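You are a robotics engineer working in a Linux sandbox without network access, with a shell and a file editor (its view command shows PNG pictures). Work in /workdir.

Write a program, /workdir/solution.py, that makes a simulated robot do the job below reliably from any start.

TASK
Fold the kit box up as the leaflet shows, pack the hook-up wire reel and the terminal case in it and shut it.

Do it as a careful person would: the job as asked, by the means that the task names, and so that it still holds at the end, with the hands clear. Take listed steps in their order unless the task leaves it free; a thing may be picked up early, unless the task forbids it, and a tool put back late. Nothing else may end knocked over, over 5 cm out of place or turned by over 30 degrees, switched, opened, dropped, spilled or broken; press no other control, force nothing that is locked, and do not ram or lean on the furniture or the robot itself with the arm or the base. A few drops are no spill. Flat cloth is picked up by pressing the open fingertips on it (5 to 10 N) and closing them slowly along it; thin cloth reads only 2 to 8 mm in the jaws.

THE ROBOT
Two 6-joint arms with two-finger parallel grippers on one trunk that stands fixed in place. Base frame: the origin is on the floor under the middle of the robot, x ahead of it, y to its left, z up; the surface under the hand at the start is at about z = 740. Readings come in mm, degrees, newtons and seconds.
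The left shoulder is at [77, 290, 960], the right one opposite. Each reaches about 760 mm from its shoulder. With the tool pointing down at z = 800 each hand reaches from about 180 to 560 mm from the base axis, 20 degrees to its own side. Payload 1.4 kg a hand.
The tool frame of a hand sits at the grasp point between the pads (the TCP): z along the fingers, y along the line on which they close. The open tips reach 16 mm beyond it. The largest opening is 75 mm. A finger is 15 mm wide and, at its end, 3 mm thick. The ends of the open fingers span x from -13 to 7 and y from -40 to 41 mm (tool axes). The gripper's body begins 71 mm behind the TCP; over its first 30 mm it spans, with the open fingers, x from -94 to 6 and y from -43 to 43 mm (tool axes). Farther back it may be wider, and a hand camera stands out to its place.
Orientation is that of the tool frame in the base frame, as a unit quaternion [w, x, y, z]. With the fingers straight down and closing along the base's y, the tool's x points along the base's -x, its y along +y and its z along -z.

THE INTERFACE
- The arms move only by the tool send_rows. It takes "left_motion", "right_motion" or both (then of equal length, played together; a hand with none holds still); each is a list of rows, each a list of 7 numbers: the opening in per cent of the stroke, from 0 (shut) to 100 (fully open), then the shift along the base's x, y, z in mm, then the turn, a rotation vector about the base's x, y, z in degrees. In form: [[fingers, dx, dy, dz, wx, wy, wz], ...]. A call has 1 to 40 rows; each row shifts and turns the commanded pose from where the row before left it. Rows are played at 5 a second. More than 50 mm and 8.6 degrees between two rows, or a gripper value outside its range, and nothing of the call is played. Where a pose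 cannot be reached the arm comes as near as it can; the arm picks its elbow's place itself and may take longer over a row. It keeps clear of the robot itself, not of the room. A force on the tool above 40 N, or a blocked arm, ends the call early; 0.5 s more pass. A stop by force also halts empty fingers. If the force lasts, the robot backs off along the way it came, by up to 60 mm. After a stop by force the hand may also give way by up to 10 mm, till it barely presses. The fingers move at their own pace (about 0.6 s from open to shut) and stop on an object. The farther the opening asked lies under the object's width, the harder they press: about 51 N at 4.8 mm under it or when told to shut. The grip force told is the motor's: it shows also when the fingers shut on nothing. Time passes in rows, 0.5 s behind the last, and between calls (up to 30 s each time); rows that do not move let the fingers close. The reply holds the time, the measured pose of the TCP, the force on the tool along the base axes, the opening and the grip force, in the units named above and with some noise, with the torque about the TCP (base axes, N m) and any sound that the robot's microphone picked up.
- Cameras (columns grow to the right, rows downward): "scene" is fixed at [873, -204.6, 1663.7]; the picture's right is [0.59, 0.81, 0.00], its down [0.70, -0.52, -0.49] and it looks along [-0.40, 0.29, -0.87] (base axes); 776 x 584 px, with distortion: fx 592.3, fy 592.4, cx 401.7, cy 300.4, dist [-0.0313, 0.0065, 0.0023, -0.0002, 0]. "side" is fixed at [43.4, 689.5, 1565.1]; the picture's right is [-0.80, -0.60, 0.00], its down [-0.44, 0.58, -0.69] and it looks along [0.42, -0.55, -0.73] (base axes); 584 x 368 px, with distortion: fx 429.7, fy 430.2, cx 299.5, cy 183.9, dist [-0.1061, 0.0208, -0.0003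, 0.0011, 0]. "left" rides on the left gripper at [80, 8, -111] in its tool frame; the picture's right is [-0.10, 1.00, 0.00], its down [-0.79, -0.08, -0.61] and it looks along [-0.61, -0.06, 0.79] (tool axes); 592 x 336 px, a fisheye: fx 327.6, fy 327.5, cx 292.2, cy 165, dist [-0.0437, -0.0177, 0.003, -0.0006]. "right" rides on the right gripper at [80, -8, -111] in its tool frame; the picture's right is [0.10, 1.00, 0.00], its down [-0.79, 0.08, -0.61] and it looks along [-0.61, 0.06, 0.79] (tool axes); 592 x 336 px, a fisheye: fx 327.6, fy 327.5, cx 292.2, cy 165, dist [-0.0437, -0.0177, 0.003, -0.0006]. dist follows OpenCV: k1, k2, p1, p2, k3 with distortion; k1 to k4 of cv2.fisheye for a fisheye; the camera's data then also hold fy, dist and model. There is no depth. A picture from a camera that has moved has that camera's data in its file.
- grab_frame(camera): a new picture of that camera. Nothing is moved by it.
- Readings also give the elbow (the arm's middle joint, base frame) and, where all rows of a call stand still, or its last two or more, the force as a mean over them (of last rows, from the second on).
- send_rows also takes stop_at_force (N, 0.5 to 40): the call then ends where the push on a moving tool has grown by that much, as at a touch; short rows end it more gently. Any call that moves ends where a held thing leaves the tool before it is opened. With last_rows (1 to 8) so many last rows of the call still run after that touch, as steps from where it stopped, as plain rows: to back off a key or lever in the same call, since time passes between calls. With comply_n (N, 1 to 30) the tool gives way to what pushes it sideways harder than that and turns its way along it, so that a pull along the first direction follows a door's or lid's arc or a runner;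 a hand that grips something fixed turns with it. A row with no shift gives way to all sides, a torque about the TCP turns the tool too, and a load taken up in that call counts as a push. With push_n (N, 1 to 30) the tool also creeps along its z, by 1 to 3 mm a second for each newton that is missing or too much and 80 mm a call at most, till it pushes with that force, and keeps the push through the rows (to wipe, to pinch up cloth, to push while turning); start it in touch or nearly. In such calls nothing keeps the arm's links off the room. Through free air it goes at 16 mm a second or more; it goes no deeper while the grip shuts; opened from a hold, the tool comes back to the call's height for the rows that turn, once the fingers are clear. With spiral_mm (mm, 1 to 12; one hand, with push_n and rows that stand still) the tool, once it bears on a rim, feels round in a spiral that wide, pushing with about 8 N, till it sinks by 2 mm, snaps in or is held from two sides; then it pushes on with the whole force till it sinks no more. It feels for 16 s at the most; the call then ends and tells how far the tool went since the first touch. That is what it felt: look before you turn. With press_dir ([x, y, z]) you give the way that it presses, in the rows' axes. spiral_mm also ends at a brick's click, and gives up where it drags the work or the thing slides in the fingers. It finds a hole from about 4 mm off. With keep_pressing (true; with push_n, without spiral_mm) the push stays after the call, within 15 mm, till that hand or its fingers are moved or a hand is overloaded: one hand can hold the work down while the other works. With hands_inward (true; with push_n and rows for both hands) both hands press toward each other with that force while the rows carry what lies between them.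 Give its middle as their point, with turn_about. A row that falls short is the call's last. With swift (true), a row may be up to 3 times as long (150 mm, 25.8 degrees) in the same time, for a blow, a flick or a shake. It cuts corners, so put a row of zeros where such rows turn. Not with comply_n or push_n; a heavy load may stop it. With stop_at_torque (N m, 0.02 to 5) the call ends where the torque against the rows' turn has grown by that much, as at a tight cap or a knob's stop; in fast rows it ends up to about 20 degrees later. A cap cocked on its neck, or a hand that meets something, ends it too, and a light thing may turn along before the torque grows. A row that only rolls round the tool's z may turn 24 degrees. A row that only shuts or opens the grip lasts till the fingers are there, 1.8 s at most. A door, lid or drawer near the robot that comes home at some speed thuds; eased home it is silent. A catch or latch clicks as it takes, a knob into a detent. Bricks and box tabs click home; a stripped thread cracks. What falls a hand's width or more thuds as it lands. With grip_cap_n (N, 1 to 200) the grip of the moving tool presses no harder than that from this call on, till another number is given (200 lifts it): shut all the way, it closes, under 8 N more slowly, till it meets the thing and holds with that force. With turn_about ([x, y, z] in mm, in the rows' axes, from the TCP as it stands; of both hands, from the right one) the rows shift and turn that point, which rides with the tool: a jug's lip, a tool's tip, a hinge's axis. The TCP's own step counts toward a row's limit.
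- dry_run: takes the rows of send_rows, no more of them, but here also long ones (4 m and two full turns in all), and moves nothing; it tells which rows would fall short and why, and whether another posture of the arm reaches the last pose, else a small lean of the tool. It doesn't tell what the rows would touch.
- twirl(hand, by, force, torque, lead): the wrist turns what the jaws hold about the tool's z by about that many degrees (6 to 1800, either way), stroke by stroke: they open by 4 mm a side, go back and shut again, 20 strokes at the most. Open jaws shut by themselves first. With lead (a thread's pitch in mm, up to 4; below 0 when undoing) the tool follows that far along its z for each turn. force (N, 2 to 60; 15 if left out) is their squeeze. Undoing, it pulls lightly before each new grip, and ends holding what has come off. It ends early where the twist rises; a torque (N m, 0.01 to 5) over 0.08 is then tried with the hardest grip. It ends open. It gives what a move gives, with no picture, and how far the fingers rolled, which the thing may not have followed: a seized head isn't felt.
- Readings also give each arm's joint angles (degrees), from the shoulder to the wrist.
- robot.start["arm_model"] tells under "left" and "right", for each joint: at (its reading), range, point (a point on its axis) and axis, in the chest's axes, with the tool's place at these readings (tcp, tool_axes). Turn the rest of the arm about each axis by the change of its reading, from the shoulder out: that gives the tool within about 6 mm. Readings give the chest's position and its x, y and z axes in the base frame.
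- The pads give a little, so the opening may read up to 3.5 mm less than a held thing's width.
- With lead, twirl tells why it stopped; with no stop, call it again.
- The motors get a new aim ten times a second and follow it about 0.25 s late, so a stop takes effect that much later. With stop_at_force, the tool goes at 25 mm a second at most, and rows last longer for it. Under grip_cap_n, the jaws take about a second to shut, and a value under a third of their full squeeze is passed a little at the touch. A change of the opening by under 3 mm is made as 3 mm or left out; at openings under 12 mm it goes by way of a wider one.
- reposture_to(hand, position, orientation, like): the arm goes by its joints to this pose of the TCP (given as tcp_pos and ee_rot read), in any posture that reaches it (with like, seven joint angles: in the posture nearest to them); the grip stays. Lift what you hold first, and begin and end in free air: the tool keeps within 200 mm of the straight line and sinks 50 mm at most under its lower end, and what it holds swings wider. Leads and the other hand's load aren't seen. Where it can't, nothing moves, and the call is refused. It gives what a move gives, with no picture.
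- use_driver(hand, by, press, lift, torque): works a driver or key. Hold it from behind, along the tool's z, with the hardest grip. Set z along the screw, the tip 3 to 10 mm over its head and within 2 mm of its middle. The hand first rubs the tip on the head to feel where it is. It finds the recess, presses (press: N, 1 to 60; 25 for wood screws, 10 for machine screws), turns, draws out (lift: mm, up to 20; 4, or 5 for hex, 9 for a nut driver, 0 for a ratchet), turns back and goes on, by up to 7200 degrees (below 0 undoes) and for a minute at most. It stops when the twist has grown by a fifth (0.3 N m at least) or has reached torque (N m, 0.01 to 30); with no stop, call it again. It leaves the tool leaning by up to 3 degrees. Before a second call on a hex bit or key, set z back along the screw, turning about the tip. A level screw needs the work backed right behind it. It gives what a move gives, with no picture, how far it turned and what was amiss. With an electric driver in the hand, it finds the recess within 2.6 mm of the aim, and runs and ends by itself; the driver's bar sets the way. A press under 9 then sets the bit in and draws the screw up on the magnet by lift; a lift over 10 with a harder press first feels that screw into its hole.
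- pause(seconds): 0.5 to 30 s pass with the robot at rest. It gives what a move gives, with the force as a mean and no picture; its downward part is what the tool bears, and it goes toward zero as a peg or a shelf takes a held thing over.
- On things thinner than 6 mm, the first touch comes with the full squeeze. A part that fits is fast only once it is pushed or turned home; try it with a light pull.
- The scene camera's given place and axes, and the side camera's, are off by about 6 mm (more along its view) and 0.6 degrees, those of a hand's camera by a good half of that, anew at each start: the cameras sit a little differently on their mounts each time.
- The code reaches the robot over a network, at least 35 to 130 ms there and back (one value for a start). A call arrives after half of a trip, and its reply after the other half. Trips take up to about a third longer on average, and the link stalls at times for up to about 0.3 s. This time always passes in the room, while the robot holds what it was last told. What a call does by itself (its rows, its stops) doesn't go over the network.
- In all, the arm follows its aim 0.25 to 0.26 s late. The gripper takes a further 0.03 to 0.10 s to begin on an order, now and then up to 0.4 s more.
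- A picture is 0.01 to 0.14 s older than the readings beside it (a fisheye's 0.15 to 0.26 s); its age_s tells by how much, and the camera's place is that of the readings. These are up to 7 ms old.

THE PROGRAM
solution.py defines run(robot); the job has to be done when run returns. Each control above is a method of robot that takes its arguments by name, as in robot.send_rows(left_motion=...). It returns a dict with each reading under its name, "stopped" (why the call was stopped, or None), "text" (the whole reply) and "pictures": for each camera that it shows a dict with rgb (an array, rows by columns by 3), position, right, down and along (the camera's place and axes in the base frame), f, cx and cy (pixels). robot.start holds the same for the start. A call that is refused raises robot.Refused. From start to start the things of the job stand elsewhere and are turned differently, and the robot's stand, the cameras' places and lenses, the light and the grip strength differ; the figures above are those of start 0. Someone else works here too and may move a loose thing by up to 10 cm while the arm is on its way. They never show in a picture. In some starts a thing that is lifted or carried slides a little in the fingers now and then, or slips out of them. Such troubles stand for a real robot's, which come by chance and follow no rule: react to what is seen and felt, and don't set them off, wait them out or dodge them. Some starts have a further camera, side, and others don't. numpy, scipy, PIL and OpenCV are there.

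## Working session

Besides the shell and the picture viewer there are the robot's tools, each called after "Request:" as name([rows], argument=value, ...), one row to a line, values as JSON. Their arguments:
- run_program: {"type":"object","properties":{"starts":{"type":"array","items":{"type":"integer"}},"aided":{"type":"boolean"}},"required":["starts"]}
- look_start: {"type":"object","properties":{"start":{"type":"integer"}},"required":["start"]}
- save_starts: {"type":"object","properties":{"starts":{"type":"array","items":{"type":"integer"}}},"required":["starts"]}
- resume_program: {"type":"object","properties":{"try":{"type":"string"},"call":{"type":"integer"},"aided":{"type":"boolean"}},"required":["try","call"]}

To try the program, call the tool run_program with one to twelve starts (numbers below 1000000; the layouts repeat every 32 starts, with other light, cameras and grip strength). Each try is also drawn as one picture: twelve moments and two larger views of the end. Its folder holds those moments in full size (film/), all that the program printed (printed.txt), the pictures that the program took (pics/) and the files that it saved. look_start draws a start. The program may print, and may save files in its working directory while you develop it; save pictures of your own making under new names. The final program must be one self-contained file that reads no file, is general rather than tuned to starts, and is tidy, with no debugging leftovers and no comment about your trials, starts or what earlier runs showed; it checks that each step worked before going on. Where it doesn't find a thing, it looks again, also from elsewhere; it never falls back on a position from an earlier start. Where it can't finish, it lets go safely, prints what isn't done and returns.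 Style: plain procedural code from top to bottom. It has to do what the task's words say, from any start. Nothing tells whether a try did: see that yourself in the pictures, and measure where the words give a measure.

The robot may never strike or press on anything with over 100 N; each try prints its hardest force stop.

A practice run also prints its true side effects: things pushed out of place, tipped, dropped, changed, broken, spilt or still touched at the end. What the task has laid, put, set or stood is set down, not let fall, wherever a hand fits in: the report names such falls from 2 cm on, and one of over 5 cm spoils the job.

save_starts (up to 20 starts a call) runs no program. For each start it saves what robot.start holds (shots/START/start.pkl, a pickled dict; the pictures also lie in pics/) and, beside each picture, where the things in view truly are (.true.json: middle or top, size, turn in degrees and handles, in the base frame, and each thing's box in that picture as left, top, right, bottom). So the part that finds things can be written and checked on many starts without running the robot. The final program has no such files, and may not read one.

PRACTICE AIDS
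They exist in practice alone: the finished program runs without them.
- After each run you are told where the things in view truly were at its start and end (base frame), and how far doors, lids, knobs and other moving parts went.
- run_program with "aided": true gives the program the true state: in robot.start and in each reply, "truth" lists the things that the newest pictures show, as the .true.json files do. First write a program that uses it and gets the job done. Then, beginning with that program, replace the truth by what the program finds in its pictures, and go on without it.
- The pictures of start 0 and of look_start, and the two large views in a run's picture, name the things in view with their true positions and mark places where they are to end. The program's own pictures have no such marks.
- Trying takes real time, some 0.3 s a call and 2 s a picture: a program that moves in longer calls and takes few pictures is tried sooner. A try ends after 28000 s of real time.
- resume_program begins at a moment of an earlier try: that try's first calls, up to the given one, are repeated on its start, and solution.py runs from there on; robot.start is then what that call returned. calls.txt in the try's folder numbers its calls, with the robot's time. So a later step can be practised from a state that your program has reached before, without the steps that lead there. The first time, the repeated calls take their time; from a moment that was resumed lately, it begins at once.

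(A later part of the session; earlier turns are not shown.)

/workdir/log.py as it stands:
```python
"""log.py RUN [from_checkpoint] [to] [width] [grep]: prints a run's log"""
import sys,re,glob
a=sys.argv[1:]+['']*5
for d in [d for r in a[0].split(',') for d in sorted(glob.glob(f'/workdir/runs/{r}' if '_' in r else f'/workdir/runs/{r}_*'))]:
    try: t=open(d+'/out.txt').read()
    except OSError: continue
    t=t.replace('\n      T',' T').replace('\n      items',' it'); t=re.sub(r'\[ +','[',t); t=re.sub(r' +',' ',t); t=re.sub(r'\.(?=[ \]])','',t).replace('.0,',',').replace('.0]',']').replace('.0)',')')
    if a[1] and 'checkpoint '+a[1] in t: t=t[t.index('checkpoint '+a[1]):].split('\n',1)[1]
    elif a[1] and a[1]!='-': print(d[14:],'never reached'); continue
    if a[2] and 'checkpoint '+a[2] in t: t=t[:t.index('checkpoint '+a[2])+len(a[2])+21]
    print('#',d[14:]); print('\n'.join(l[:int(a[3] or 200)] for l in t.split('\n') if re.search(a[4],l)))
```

```bash
cd /workdir; python3 log.py 054_start0 centre_blank "" 230
```

```text
# 054_start0
[73] look l 226/323 off0.00 box [350.8 -13.3 -4 ] err [5.8 1.7 -0 ] 
[76] prise (14, 11.5, 4) l: tip[-4.7 108.3 13.2] lag[-4.7 -0.3 -1.3] F[-0.3 13.1 -2.2] w40.9
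[77] prise (21, 11.5, 6) l: tip[-5 106.2 21.5] lag[-5 -0.9 1.4] F[-1.8 13.8 -1.3] w40.9
[78] prise (27, 11.5, 6) l: tip[-4.7 104.7 24.8] lag[-4.7 -0.5 0.1] F[-0.5 13.2 1 ] w40.9
[78] prised l: tip[-4.7 104.7 24.8] lag[-4.7 -0.5 0.1] F[-0.5 13.2 1 ] w40.9 T ls=26.0 box=(345, -15, 741, -4, 0)
[82] look l 236/334 off0.03 box [350.5 -13.2 -4.1] err [5.5 1.8 -0.1] ls=9~1/9.3
[84] swing 60 force 4.0 trail 0.2 l: tip[1.8 87.7 42.4] lag[1.8 -0.3 -0.8] F[-0.6 3.8 -2.5] w34.4
[84] over l: tip[1.8 87.7 42.4] lag[1.8 -0.3 -0.8] F[-0.6 3.8 -2.5] w34.4 T ls=59.6
[87] look l 187/318 off0.00 box [349.9 -13.1 -4.1] err [4.9 1.9 -0.1] ls=28~0/27.9
[89] swing 100 force 5.1 trail -0.8 l: tip[0.5 61.3 37.3] lag[0.5 -0.2 -3.4] F[-2.1 5.8 0.3] w34.4
[90] swing 125 force 5.0 trail -2.6 l: tip[0.9 48.2 31.8] lag[0.9 -0.3 -4.1] F[-1.4 4.3 1.9] w34.4
[91] swing 142 force 4.7 trail 1.7 l: tip[1.1 45.1 29 ] lag[1.1 3.8 -0.7] F[-1.3 5.7 5.7] w34.4
[93] over l: tip[0.4 43.8 27.4] lag[0.4 2.5 -2.4] F[-0.3 7.6 8.3] w34.4 T lbe=-16.4 lfe=-16.4 ls=142.1
[97] look l 329/402 off0.00 box [351.2 -13.1 -4.2] err [6.2 1.9 -0.2] ls=87~0/83.9 lfe=-4~1/-3.7 lbe=-4~1/-3.6
[103] look r 169/316 off0.00 box [349.9 -13.7 -4.2] err [4.9 1.3 -0.2] ls=87~0/83.9 lfe=-4~1/-3.6
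[106] prise (14, 11.5, 4) r: tip[-6.8 -107.4 14.6] lag[-6.8 1.3 0.2] F[-0.6 -13 -1.8] w41.5
[107] prise (21, 11.5, 6) r: tip[-6.9 -104 24.3] lag[-6.9 3 4.3] F[0 -11.1 -0.4] w41.9
[108] prise (27, 11.5, 6) r: tip[-7 -102.4 27.9] lag[-7 2.7 3.2] F[-1.8 -11.3 1.7] w41.5
[108] prised r: tip[-7 -102.4 27.9] lag[-7 2.7 3.2] F[-1.8 -11.3 1.7] w41.5 T lbe=-3.6 lfe=-3.6 ls=83.9 rs=30.6
[112] look r 171/318 off0.00 box [349.8 -13.7 -4.1] err [4.8 1.3 -0.1] ls=87~0/83.9 rs=12~1/12.0 lfe=-4~1/-3.6
[114] swing 60 force 4.2 trail -2.3 r: tip[0.8 -84.4 41.2] lag[0.8 2.5 0.2] F[-1.2 -2.9 -2.9] w34.7
[114] over r: tip[0.8 -84.4 41.2] lag[0.8 2.5 0.2] F[-1.2 -2.9 -2.9] w34.7 T rs=62.3
[117] look r 127/320 off0.00 box [349.5 -13.8 -4 ] err [4.5 1.2 -0 ] ls=87~0/83.9 rs=29~0/29.3 lfe=-4~1/-3.6
[119] swing 100 force 5.1 trail -1.9 r: tip[-0.1 -59.9 39.3] lag[-0.1 1.7 -1.4] F[-1.5 -4.2 0.1] w34.7
[120] swing 125 force 4.9 trail -2.9 r: tip[0.3 -46.4 33.8] lag[0.3 2.1 -2.1] F[0.6 -4.6 1.9] w34.7
[121] swing 142 force 4.6 trail 1.9 r: tip[0.8 -42.9 31 ] lag[0.8 -1.5 1.3] F[-1 -4 4.7] w34.7
[123] over r: tip[0.2 -41.4 29.4] lag[0.2 -0 -0.4] F[-0.1 -7.6 10.4] w34.7 T rbe=-20.5 rfe=-20.6 rs=143.6
[127] look r 268/401 off0.00 box [351 -13.7 -4 ] err [6 1.3 -0 ] ls=87~0/83.8 rs=86~0/84.6 lfe=-4~1/-3.6 rfe=-8~1/-7.5 rbe=-7~1/-7.4
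== checkpoint fold_sides call 128 t=213.4 cpu=25
[134] held r: tip[27.8 -46.9 20 ] lag[-8.2 -3.9 -2 ] F[2.8 1.4 0.1] w0.0 T rbe=147.7 rfe=-7.5 rs=82.5
[141] look r 259/398 off0.00 box [351.1 -14.1 -4.1] err [6.1 0.9 -0.1] ls=87~0/83.8 rs=87~0/84.9 lfe=-4~1/-3.6 rbe=86~1/86.9
[148] held l: tip[27.4 46.7 17.8] lag[-8.7 3.7 -4.2] F[1.1 -0.7 -1.1] w0.0 T lbe=146.3 ls=81.1 rbe=86.8 rs=84.9
[155] look l 295/396 off0.00 box [351 -12.6 -4 ] err [6 2.4 0 ] ls=87~0/84.1 rs=87~0/84.9 lbe=86~1/86.0 rbe=85~0/86.8
== checkpoint back_ears call 156 t=286.4 cpu=26
[159] look r 131/250 off0.00 box [350.7 -13.1 -4.1] err [5.7 0.9 -0.1] ls=87~0/84.1 rs=86~0/84.9 lbe=85~0/86.0 rbe=85~0/86.8
[164] look r 132/227 off0.00 box [425.8 -15.3 -0.6] err [7.8 1.7 -0.6] ls=86~0/84.1 rs=86~0/85.0 lbe=85~0/85.9 rbe=85~0/86.8
== checkpoint shift_out call 164 t=300.2 cpu=26
[170] held r: tip[-22 -49.8 32.5] lag[7 1.5 3.5] F[-0.9 -0.3 -0.2] w0.0 T lbe=85.9 ls=84.0 rfe=150.2 rs=87.2 box=(418, -17, 741, 0, 0)
[177] look r 263/395 off0.00 box [425.1 -17.6 0.1] err [7.1 -0.6 0.1] ls=86~0/84.0 rs=87~0/85.2 rfe=89~0/88.4 lbe=85~0/85.9 rbe=85~0/86.8
[184] held l: tip[-21.5 51.3 31.3] lag[7.5 -0.1 2.3] F[-1.3 0.3 0.6] w0.0 T lfe=150.0 ls=87.0 rfe=88.4 rs=85.2
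[191] look l 290/393 off0.00 box [424.5 -14.8 -0.6] err [6.5 2.2 -0.6] ls=87~0/84.4 rs=87~0/85.2 lfe=88~0/88.2 lbe=85~0/85.9 rbe=85~0/86.8
== checkpoint front_ears call 192 t=374.8 cpu=27
[195] look r 76/211 off0.00 box [423.8 -15.4 -0.5] err [5.8 1.6 -0.5] ls=87~0/84.4 rs=87~0/85.2 lbe=85~0/85.9 rbe=85~0/86.8
[197] pinched r: tip[-43.7 -80.9 13 ] lag[-1.7 1.4 -1 ] F[-0.7 -0.5 2.7] w2.2 T lfe=88.2 ls=84.3 rs=86.7 box=(418, -16, 741, -1, 0)
[199] tipped r: tip[-55.7 -80.6 30.3] lag[2.4 1.8 2.6] F[1.1 -0.4 10.7] w2.2 T bw=-0.8 fw=45.1 lfe=87.3 rfe=87.5 rs=85.8 box=(399, -16, 789, -1, 45)
[204] look r 173/297 off0.00 box [453 -13 -1.3] err [10 3 -0.3] ls=86~0/84.3 rs=87~0/85.3 lfe=89~0/87.3 rfe=89~0/87.5 lbe=85~0/85.9 rbe=85~0/86.8 fw=14~3/19.8
== checkpoint tip_tray call 204 t=395.8 cpu=28
[209] (88, 8, 8, 2.7, 26) l: tip[-77.8 22.6 78.9] lag[-0.9 0.6 -2.4] F[-4.3 2.1 0.5] w26.0 T bw=0.1 fw=90.6 iw=7.6 lfe=90.6 rbe=85.7 rfe=90.4 wt=10.0 box=(443, -15, 741, -1, 0)
[211] (90, 35, 12, 4.2) l: tip[-71.2 22 66.9] lag[-1.9 -0 -3.2] F[-5.1 0.7 3.7] w51.8 T iw=13.5 lfe=99.2 rbe=85.0 rfe=101.3 rs=84.9 wt=38.7
[213] (90, 75, 12, 4.2) l: tip[-63.2 21 49.4] lag[-6.5 -1 0.4] F[-3.6 0.8 7.2] w52.1 T iw=28.6 rfe=100.0 wt=62.9
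[215] (90, 92, 14, 4.5) l: tip[-64.3 22 34.2] lag[-8.2 0 -4.6] F[0.4 -0.5 3.8] w52.1 T fw=89.7 iw=52.9 lfe=92.7 ls=87.6 rfe=92.7 rs=87.6 wt=74.3
[217] (90, 93, 50, 4.5, 40) l: tip[-68 22.6 22.3] lag[-7.6 0.6 -4.2] F[1.1 -0.3 3.4] w39.7 T fw=88.6 iw=58.5 lfe=89.7 ls=90.0 rfe=89.7 rs=90.0 wt=96.5
[221] deep l: tip[-58.9 26.6 12.2] lag[-8.4 4.6 -1.8] F[-0.5 0.8 3.5] w34.7 T iw=52.7 box=(440, -15, 741, 0, 0)
[224] squeezed l: tip[-61.3 23.2 12 ] lag[1.7 1.2 -2 ] F[1.3 -0.6 -0.2] w9.0 T fw=89.8 iw=106.9 ls=88.5 rs=88.5 wt=73.3 box=(450, -19, 742, -1, 0)
[226] !! ['heard: click, click']
[226] down T iw=99.5 wt=81.0 box=(449, -19, 742, -1, 0)
[231] look l 113/156 off0.00 box [459.4 -21.6 -1.2] err [9.4 -2.6 -0.2] ls=89~1/88.8 rs=88~1/88.8 lfe=90~3/89.6 rfe=90~3/89.6 fw=90~3/89.5 wt=77~3/80.8 iw=103~3/98.2
== checkpoint roll_front call 231 t=439.8 cpu=29
[233] pressed T iw=87.9 ls=89.4 rs=89.4 wt=92.0 box=(450, -19, 742, -1, 0)
== checkpoint click_front call 235 t=446.3 cpu=29
[238] look l 108/236 off0.00 box [458 -19.7 -1.1] err [10 -1.7 -0.1] ls=89~1/89.6 rs=88~1/89.6 lfe=90~3/89.6 rfe=90~3/89.6 fw=90~1/89.4 wt=90~1/92.5 iw=90~1/86.6
[241] lifted l: tip[-30.3 84.8 69.4] lag[-2.3 3.3 -2.6] F[0.9 -0.3 -1 ] w2.2 T bw=-0.7 iw=86.6 box=(363, -12, 787, 0, 1)
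[244] under l: tip[-30.6 85.1 69.4] lag[-2.6 3.6 -2.6] F[2 -1.6 -0.1] w2.2 r: tip[207.1 -91.2 46.4] lag[-1.9 1.1 -1.3] F[-2.5 -0.1 -0.1] w45.0 T box=(362, -11, 786, 0, 1)
[248] up l: tip[-28.3 80.8 22.2] lag[-0.3 -0.7 -1.8] F[0.8 0.4 13.2] w2.2 r: tip[29 -100.9 117.9] lag[-7.2 1.8 -1.5] F[2.6 0.5 0.2] w45.0 T bw=90.5 lbe=90.0 ls=90.3 l=9.1 rbe=90.0 rlw=4.3 box=(365, -15, 742, -1, 1)
[250] pinched l: tip[-28.7 80.8 22.1] lag[-0.7 -0.7 -1.9] F[0.8 -0.3 13.3] w2.2 r: tip[60.1 -102.2 127 ] lag[-3.6 -0.2 -5.8] F[0.4 0.7 -0.1] w2.2 T bw=87.0 ls=91.3 l=4.1 lf=-1.1 rlw=-2.0 box=(362, -16, 744, -2, 2)
[253] look l 81/258 off0.00 box [368.4 -18.8 -4.3] err [10.4 -4.8 -0.3] ls=88~1/91.3 rs=88~1/89.5 lfe=90~3/89.6 rfe=89~2/89.6 rbe=85~0/89.2 fw=90~1/? wt=90~1/92.5 iw=90~1/86.7 bw=86~2/84.9 l=1~2/5.0 rlw=-0~0/-3.5 lf=0~0/-1.1
== checkpoint raise_back call 253 t=478.0 cpu=29
[256] both l: tip[66.3 103.1 130.2] lag[-2 1.1 -2.7] F[0.4 0.3 1.6] w2.2 r: tip[69.8 -94.5 126.4] lag[-7.4 -1.2 -6.5] F[-0.3 -0.1 -0.7] w2.2 T bw=83.5 lbe=89.3 l=6.1 rbe=89.1 rlw=-4.2 box=(356, -14, 744, -4, 1)
[258] creased l: tip[33.2 100 100.8] lag[-0.8 -2 -1.3] F[0.1 -0.8 3.9] w2.2 r: tip[32.7 -100.9 97.4] lag[-1.3 1.1 -4.8] F[0.3 1.8 1.4] w2.2 T bw=52.4 lbe=88.2 llw=0.9 l=81.3 rbe=86.9 rlw=-2.8 box=(352, -13, 741, -7, 0)
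[261] rest l: tip[87 98.7 121.6] lag[-1.6 -3.3 0.4] F[-0.3 -1.1 0.2] w2.2 r: tip[86.8 -99.6 118.4] lag[-1.9 2.4 -2.8] F[-2.5 1 -0.1] w2.2 T bw=48.1 llw=-0.3 l=46.5 rlw=-0.9 box=(359, -18, 745, -5, 2)
[263] twisted l: tip[69.8 59.6 117.4] lag[-0.1 -1 -1.9] F[-2 3.8 1.6] w2.2 r: tip[91.8 -104.8 114.8] lag[0.6 -3 -6.7] F[0.4 -1.7 -1.6] w2.2 T bw=42.7 llw=130.7 l=53.7 lf=-6.9 rlw=-4.3 box=(355, -29, 745, -3, 3)
[268] regrip l: tip[80 98.9 114.4] lag[-0.4 -1 1.8] F[1.5 -1 -0.8] w36.0 r: tip[90.8 -104.3 114.6] lag[-0.5 -2.5 -6.9] F[0.1 0.5 0.1] w2.2 T bw=45.3 llw=73.7 l=50.0 lf=-1.4 rlw=-2.6 box=(352, -31, 744, -1, 2)
[273] squeezed l: tip[85.3 49 107.9] lag[-1.1 0.6 -1.6] F[0.7 1 -0.2] w0.0 r: tip[88.1 -103.3 114.2] lag[-3.2 -1.4 -7.3] F[-0.3 -0 0.3] w2.2 T bw=42.9 llw=76.5 l=51.3 rlw=3.5 box=(338, -40, 745, 5, 2)
[275] twisted l: tip[86.6 48.7 108.6] lag[0.2 0.4 -0.9] F[2 0 -0.3] w0.0 r: tip[65 -64.2 110.2] lag[-4.9 -3.6 -9.1] F[-1.8 -1.7 -0.4] w2.2 T l=49.0 lf=-3.2 rlw=135.7 box=(342, -34, 742, 1, 0)
[280] regrip l: tip[86.2 48.9 108.4] lag[-0.1 0.6 -1.1] F[1.7 -0.2 -0.2] w0.0 r: tip[78.9 -98.5 113 ] lag[-1.5 1.4 0.4] F[-0.1 0.7 0.4] w36.0 T bw=45.6 l=47.1 lf=-1.4 rlw=79.7 box=(344, -31, 741, 3, 0)
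[285] squeezed l: tip[82.8 45 108.4] lag[-3.6 -3.4 -1 ] F[1.1 0.1 0.2] w0.0 r: tip[85.6 -47.8 108.3] lag[-0.8 0.5 -1.2] F[-0.5 -0.4 0.3] w0.0 T box=(336, -8, 741, 10, 0)
== checkpoint fold_wings call 286 t=553.8 cpu=31
[290] flap pinched l: tip[80.9 33.3 168.5] lag[-2.4 1.3 -4.5] F[-0.2 0.7 1.5] w2.2 r: tip[85.1 -47.5 108 ] lag[-1.3 0.8 -1.4] F[0.8 -0.4 -0.7] w0.0 T bw=37.8 lbe=87.3 l=49.8 lf=7.2 box=(336, 18, 744, -5, 2)
[292] twisted l: tip[152.4 30.9 152 ] lag[0.6 -1.1 13.3] F[-1.3 -0.8 2.1] w2.2 r: tip[136.1 -48.6 92.6] lag[-0.9 -0.2 -0.9] F[-1.1 -0.3 -0.3] w0.0 T bw=56.4 lbe=88.2 l=62.3 lf=56.0 box=(496, 6, 742, -7, 0)
[300] look l 91/224 off0.01 box [489.8 10.3 -6.2] err [5.8 2.3 0.8] ls=89~1/91.1 rs=88~0/89.4 lfe=89~2/89.6 rfe=89~1/89.6 lbe=85~0/87.6 fw=90~1/89.4 wt=90~1/92.4 iw=90~1/86.8 bw=50~4/? l=54~3/45.2 llw=103~5/75.9 rlw=101~3/79.7 lf=
[301] look r 87/254 off0.01 box [491.4 8.2 -6.6] err [7.4 0.2 0.4] ls=88~1/91.1 rs=88~0/89.4 lfe=88~2/89.6 rfe=88~1/89.6 lbe=85~0/87.6 fw=90~1/89.4 wt=90~1/92.4 iw=90~1/86.8 bw=47~3/? l=56~3/45.2 llw=101~4/75.9 rlw=100~2/79.7 lf=6
== checkpoint fold_flap call 301 t=588.8 cpu=32
[304] look r 56/183 off0.00 box [492 8.2 -6.6] err [8 0.2 0.4] rs=88~0/89.4 lfe=87~1/89.6 rfe=88~1/89.6 lbe=85~0/87.6 rbe=85~0/86.9 fw=90~1/89.4 wt=90~1/92.4 iw=90~1/86.8 bw=46~1/42.5 l=56~2/45.2 llw=101~2/? rlw=99~1/79.7 lf=63~6/
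[309] look r 49/207 off0.01 box [411 -15.3 -0.3] err [7 -0.3 -0.3] rs=88~0/89.4 lfe=87~1/89.6 rfe=88~1/89.6 lbe=85~0/87.1 rbe=85~0/86.5 fw=90~1/89.4 wt=90~1/92.3 iw=90~1/86.8 bw=46~1/35.5 l=57~2/43.3 llw=101~2/? rlw=98~1/76.1 lf=6
== checkpoint shift_last call 309 t=602.3 cpu=32 it [([293, -277, 749], -43, 0), ([295, 230, 749], 22, 0)]
[312] hook-up wire reel [297.6 -277.8 -31.8] it [([293, -277, 749], -43, 0), ([295, 230, 749], 22, 0)]
[314] hook-up wire reel [295.8 -277.8 -31.8]
[323] packed r: tip[-6.5 -31.6 115.7] lag[-1.5 0.4 0.2] F[-0.2 -0.2 -1.1] w67.9 T bw=35.5 lbe=87.1 l=43.3 lf=25.7 rlw=76.1 box=(404, -15, 741, 0, 0)
== checkpoint pack_reel call 324 t=622.4 cpu=33 it [([398, -47, 752], -11, 0), ([295, 230, 749], 22, 0)]
[327] terminal case [299.8 231.7 22 ] it [([398, -47, 752], -11, 0), ([295, 230, 749], 22, 0)]
[329] terminal case [298.9 232.6 22 ]
[338] packed l: tip[-5.8 32.1 114.4] lag[-0.8 0.1 -1.1] F[-0 1 -1.1] w56.4 T 
== checkpoint pack_case call 339 t=646.0 cpu=34
[342] (72, np.float64(56.87963640995027), 2, 0, 40) l: tip[-66.9 -10.8 30.9] lag[3.6 -0.8 0.9] F[-0.3 0.6 -0.3] w0.0 r: tip[58.1 -6.7 58 ] lag[-14.9 3.8 -3 ] F[-0.3 -0.1 0.2] w53.0 T bw=40.2 rlw=77.2 box=(397, 31, 741, 24, 0)
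[344] (88, np.float64(58.87963640995027), 3, 0, 46) l: tip[-64.1 -10.6 32.6] lag[6.4 -0.6 2.6] F[0.1 0.3 0.1] w0.0 r: tip[32.3 -7.3 56.5] lag[-21 3.2 -4.3] F[1.9 0.1 -0.8] w58.9 T box=(398, 33, 741, 24, 0)
[346] (87, 56, 2, 0.9, 54) l: tip[-63.9 -10.8 32.6] lag[6.6 -0.8 2.6] F[-0.3 0.8 0.7] w0.0 r: tip[33 -7.3 57.1] lag[-19 3.2 -7.2] F[0.3 0.3 0.3] w66.0 T box=(397, 34, 741, 24, 0)
[348] (85, 66, 0.5, 1.2, 56) l: tip[-65.1 -11.1 32.6] lag[5.4 -1.1 2.6] F[-0.9 1.3 0.8] w0.0 r: tip[38.1 -10.9 50.8] lag[-12.2 -0.4 -10.9] F[1.3 0.1 -0.6] w66.0 T 
[352] look l 0/165 off0.40 box [434.6 -75.8 1.9] err [37.6 -109.8 -22.1] ls=88~0/91.1 rs=88~0/89.4 lfe=87~1/89.6 rfe=88~1/89.6 lbe=85~0/87.4 rbe=85~0/86.5 fw=90~1/89.4 wt=90~1/92.3 iw=90~1/86.8 bw=86~3/40.1 l=64~5/42.9 llw=101~2/?
[353] look r 8/75 off0.48 box [475.9 -54.6 28.5] err [78.9 -88.6 4.5] ls=88~0/91.1 rs=88~0/89.4 lfe=87~1/89.6 rfe=88~1/89.6 lbe=85~0/87.4 rbe=85~0/86.5 fw=90~1/89.4 wt=90~1/92.3 iw=90~1/86.8 bw=87~3/40.1 l=64~4/42.9 llw=101~2/? rl
== checkpoint lower_lid call 353 t=663.4 cpu=35
FAILED Setback("the right hand can't reach [499 -32 801]") ['tuck_flap:704', 'move:326', 'plan_rows:313', 'rows_to:292']
```

```bash
cd /workdir && python3 log.py 054_start1 tip_tray "" 230;  python3 log.py 054_start1 centre_blank fold_sides 170 "prise|over"
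```

```text
# 054_start1
[234] (88, 8, 8, 2.7, 26) l: tip[-74.9 18.6 84 ] lag[2.1 -3.4 2.7] F[-2.5 0.6 0.6] w26.2 T bw=0.1 fw=90.5 iw=5.6 lfe=90.5 ls=83.5 rfe=90.2 wt=6.9 box=(441, -76, 741, -1, 0)
[236] (90, 35, 12, 4.2) l: tip[-68.4 17.9 75 ] lag[0.9 -4.1 4.8] F[-2.8 0.8 3.1] w52.1 T iw=13.3 lfe=95.1 rfe=98.1 wt=28.7
[238] (90, 75, 12, 4.2) l: tip[-54.7 16.7 49.8] lag[2 -5.3 0.8] F[-0.4 0.2 4.2] w52.5 T lfe=97.8 ls=87.0 rs=87.0 wt=76.8
[240] (90, 92, 14, 4.5) l: tip[-57.4 18.1 39.3] lag[-1.3 -3.9 0.5] F[-0.7 -0.8 5.1] w52.5 T fw=87.4 iw=15.5 lfe=90.1 ls=90.1 rfe=90.1 rs=90.1 wt=97.7
[242] (90, 93, 50, 4.5, 40) l: tip[-62.2 17.3 30.2] lag[-1.8 -4.7 3.7] F[1.2 1.2 4.1] w40.2 T fw=88.4 iw=47.2
[246] deep l: tip[-53.8 19.3 15.2] lag[-3.3 -2.7 1.2] F[-1.6 -0.3 3.1] w34.3 T iw=50.7 wt=96.6 box=(438, -75, 741, -1, 0)
[249] squeezed l: tip[-60.9 18.4 16 ] lag[2.1 -3.6 2 ] F[1.2 -0.9 -0.7] w8.8 T bw=-1.2 fw=89.8 iw=107.0 ls=88.5 rs=88.5 wt=73.2 box=(444, -76, 743, -1, 1)
[251] !! ['heard: click, click']
[251] down T iw=100.0 wt=80.5 box=(443, -75, 742, -1, 1)
[256] look l 108/149 off0.00 box [455 -77.1 -0.9] err [12 -2.1 0.1] ls=89~1/88.7 rs=88~1/88.7 lfe=90~3/89.6 rfe=90~3/89.6 rbe=86~0/87.0 fw=90~3/89.5 wt=77~3/80.4 iw=103~3/98.6
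== checkpoint roll_front call 256 t=476.4 cpu=31
[258] pressed T iw=85.6 ls=89.8 rs=89.8 wt=93.5 box=(440, -75, 743, -1, 1)
== checkpoint click_front call 260 t=483.6 cpu=31
[263] look l 9/230 off0.05 box [454.9 -77.3 -0.9] err [37.9 -6.3 0.1] ls=89~1/89.8 rs=88~1/89.8 lfe=90~3/89.6 rfe=90~3/89.6 fw=90~1/89.4 wt=90~1/93.7 iw=90~1/85.4
[266] lifted l: tip[-0.8 52.3 111.4] lag[27.2 -29.2 39.4] F[0.7 -1.3 0.6] w0.0 T bw=-0.0 lbe=82.8 rbe=86.4 box=(417, -71, 742, -1, 0)
[269] under l: tip[-1.2 52.3 111.4] lag[26.8 -29.2 39.4] F[1.7 -0.9 0.1] w0.0 r: tip[208.1 -92.7 45.4] lag[-0.9 -0.4 -2.3] F[-2.1 -0.3 0.6] w44.8 T 
[273] up l: tip[-27.7 76.9 37.5] lag[0.3 -4.6 13.5] F[0.2 -0.2 -0.2] w0.0 r: tip[20.3 -103.1 113.9] lag[-15.9 -0.4 -5.5] F[1.6 -0.2 -0.5] w44.8 T 
[275] pinched l: tip[-27.7 77 37.4] lag[0.3 -4.5 13.4] F[0.3 -0.5 0.3] w0.0 r: tip[47.9 -104.7 120.9] lag[-15.8 -2.7 -11.9] F[-2.2 -0.1 -0.5] w0.0 T 
FAILED Setback('the right hand has no hold of the card') ['raise_back:569', 'check_pinch:37']

# 054_start1
[101] prise (14, 11.5, 4) l: tip[-4.5 108.5 13.2] lag[-4.5 -0.1 -1.3] F[-0.4 14.3 -1.9] w40.9
[102] prise (21, 11.5, 6) l: tip[-4.6 105.9 22.7] lag[-4.6 -1.1 2.7] F[-0 12.1 -1.1] w40.9
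[103] prise (27, 11.5, 6) l: tip[-4.8 105 26.1] lag[-4.8 -0.2 1.4] F[-0.9 11.9 -0.1] w40.9
[103] prised l: tip[-4.8 105 26.1] lag[-4.8 -0.2 1.4] F[-0.9 11.9 -0.1] w40.9 T ls=26.8 box=(341, -32, 741, -4, 0)
[109] over l: tip[0.8 86.6 45.4] lag[0.8 -1.8 1.1] F[2.4 2.4 -2.6] w34.3 T ls=63.7
[118] over l: tip[-1 43 28.5] lag[-1 1.7 -1.3] F[-0.3 7.4 9.1] w34.3 T lbe=-18.2 lfe=-18.2 ls=142.7
[131] prise (14, 11.5, 4) r: tip[-4.5 -108.1 13 ] lag[-4.5 0.5 -1.4] F[-1.5 -12.4 -2.1] w40.9
[132] prise (21, 11.5, 6) r: tip[-4.7 -105.9 20.5] lag[-4.7 1.2 0.4] F[0.4 -13.8 -0.4] w40.9
[133] prise (27, 11.5, 6) r: tip[-4.8 -103.4 26.6] lag[-4.8 1.8 1.9] F[-1.9 -12.6 1.6] w40.9
[133] prised r: tip[-4.8 -103.4 26.6] lag[-4.8 1.8 1.9] F[-1.9 -12.6 1.6] w40.9 T lbe=-5.8 lfe=-5.8 ls=84.2 rs=28.9 box=(341, -31, 741, -4, 0)
[139] over r: tip[0.8 -85.3 42 ] lag[0.8 2 0.2] F[0.4 -2.9 -2.6] w34.3 T rs=61.9
[148] over r: tip[-0.8 -42.1 28.8] lag[-0.8 -0.8 -0.9] F[-0.8 -7.2 9.4] w34.3 T rbe=-20.4 rfe=-20.4 rs=143.5
```

```bash
cd /workdir && cat crop.py; ls runs/054_start0/pics | sed -n 1,400p | grep -v json | tr '\n' ' ' | cut -c1-2500; ls runs/054_start0 runs/054_start0/film
```

```text
"""python3 crop.py run cam x0 y0 w h scale cols idx... : montage of a run's pictures by their order"""
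import sys,glob,cv2,numpy as np
run,cam=sys.argv[1:3]; x0,y0,w,h=map(int,sys.argv[3:7]); s=float(sys.argv[7]); cols=int(sys.argv[8])
fs=sorted(glob.glob(f'/workdir/runs/{run}*/pics/*_{cam}.png'),key=lambda f:int(f.split('/')[-1].split('_')[0]))
ims=[]
for i in sys.argv[9:]:
    f=fs[int(i)]; im=cv2.resize(cv2.imread(f)[y0:y0+h,x0:x0+w],None,fx=s,fy=s,interpolation=cv2.INTER_CUBIC); cv2.putText(im,f.split('/')[-1],(4,16),0,.5,(0,255,255),1); ims.append(im)
while len(ims)%cols: ims.append(ims[0]*0)
cv2.imwrite('/workdir/v.png',np.vstack([np.hstack(ims[i:i+cols]) for i in range(0,len(ims),cols)])); print(len(fs))
000_left.png 000_right.png 000_scene.png 000_side.png 002_left.png 003_right.png 005_left.png 006_right.png 007_left.png 009_right.png 011_left.png 014_left.png 016_left.png 019_left.png 021_right.png 024_right.png 026_right.png 029_right.png 033_right.png 035_right.png 050_left.png 053_left.png 071_left.png 072_right.png 077_left.png 078_right.png 083_left.png 084_right.png 090_left.png 097_scene.png 100_left.png 104_scene.png 106_left.png 115_scene.png 118_left.png 125_right.png 132_scene.png 135_right.png 138_scene.png 140_right.png 148_scene.png 151_right.png 161_scene.png 167_right.png 177_scene.png 183_left.png 188_right.png 193_right.png 202_scene.png 208_right.png 217_scene.png 223_left.png 227_right.png 231_scene.png 233_scene.png 237_right.png 244_scene.png 246_scene.png 248_scene.png 250_scene.png 252_scene.png 256_scene.png 259_scene.png 261_scene.png 265_left.png 268_scene.png 272_left.png 276_scene.png 279_scene.png 283_scene.png 285_scene.png 287_left.png 291_scene.png 293_scene.png 296_scene.png 298_scene.png 303_scene.png 308_scene.png 310_scene.png 315_scene.png 320_scene.png 325_scene.png 327_scene.png 334_left.png 335_right.png 338_right.png 344_right.png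 347_right.png 349_right.png 359_scene.png 362_left.png 364_left.png 374_scene.png 378_scene.png 380_scene.png 382_scene.png 384_scene.png 387_left.png 388_right.png 
runs/054_start0:
calls.txt
cams.pkl
ck_back_ears.pkl
ck_centre_blank.pkl
ck_clear_items.pkl
ck_click_front.pkl
ck_find_blank.pkl
ck_find_items.pkl
ck_fold_flap.pkl
ck_fold_sides.pkl
ck_fold_wings.pkl
ck_front_ears.pkl
ck_lower_lid.pkl
ck_map_clutter.pkl
ck_pack_case.pkl
ck_pack_reel.pkl
ck_raise_back.pkl
ck_roll_front.pkl
ck_shift_last.pkl
ck_shift_out.pkl
ck_survey.pkl
ck_tip_tray.pkl
film
film.png
out.txt
pics
printed.txt
solution.py

runs/054_start0/film:
00_0s.png
01_84s.png
02_136s.png
03_229s.png
04_383s.png
05_427s.png
06_458s.png
07_497s.png
08_554s.png
09_646s.png
10_657s.png
11_669s.png
```

```bash
cd /workdir && cat > mont.py <<'E'
"""python3 mont.py rundir x0 y0 w h scale cols name... : montage of a run's pictures by file stem"""
import sys,cv2,numpy as np
run=sys.argv[1]; x0,y0,w,h=map(int,sys.argv[2:6]); s=float(sys.argv[6]); cols=int(sys.argv[7])
ims=[]
for n in sys.argv[8:]:
    im=cv2.imread(f'/workdir/runs/{run}/pics/{n}.png'); im=cv2.copyMakeBorder(im,0,600,0,600,cv2.BORDER_CONSTANT)
    im=cv2.resize(im[y0:y0+h,x0:x0+w],None,fx=s,fy=s,interpolation=cv2.INTER_CUBIC); cv2.putText(im,n,(4,16),0,.5,(0,255,255),1); ims.append(im)
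while len(ims)%cols: ims.append(ims[0]*0)
cv2.imwrite('/workdir/v.png',np.vstack([np.hstack(ims[i:i+cols]) for i in range(0,len(ims),cols)]))
E
python3 mont.py 054_start0 310 150 220 200 2 3 296_scene 298_scene 303_scene 308_scene 315_scene 320_scene
```

```text
(no output)
```

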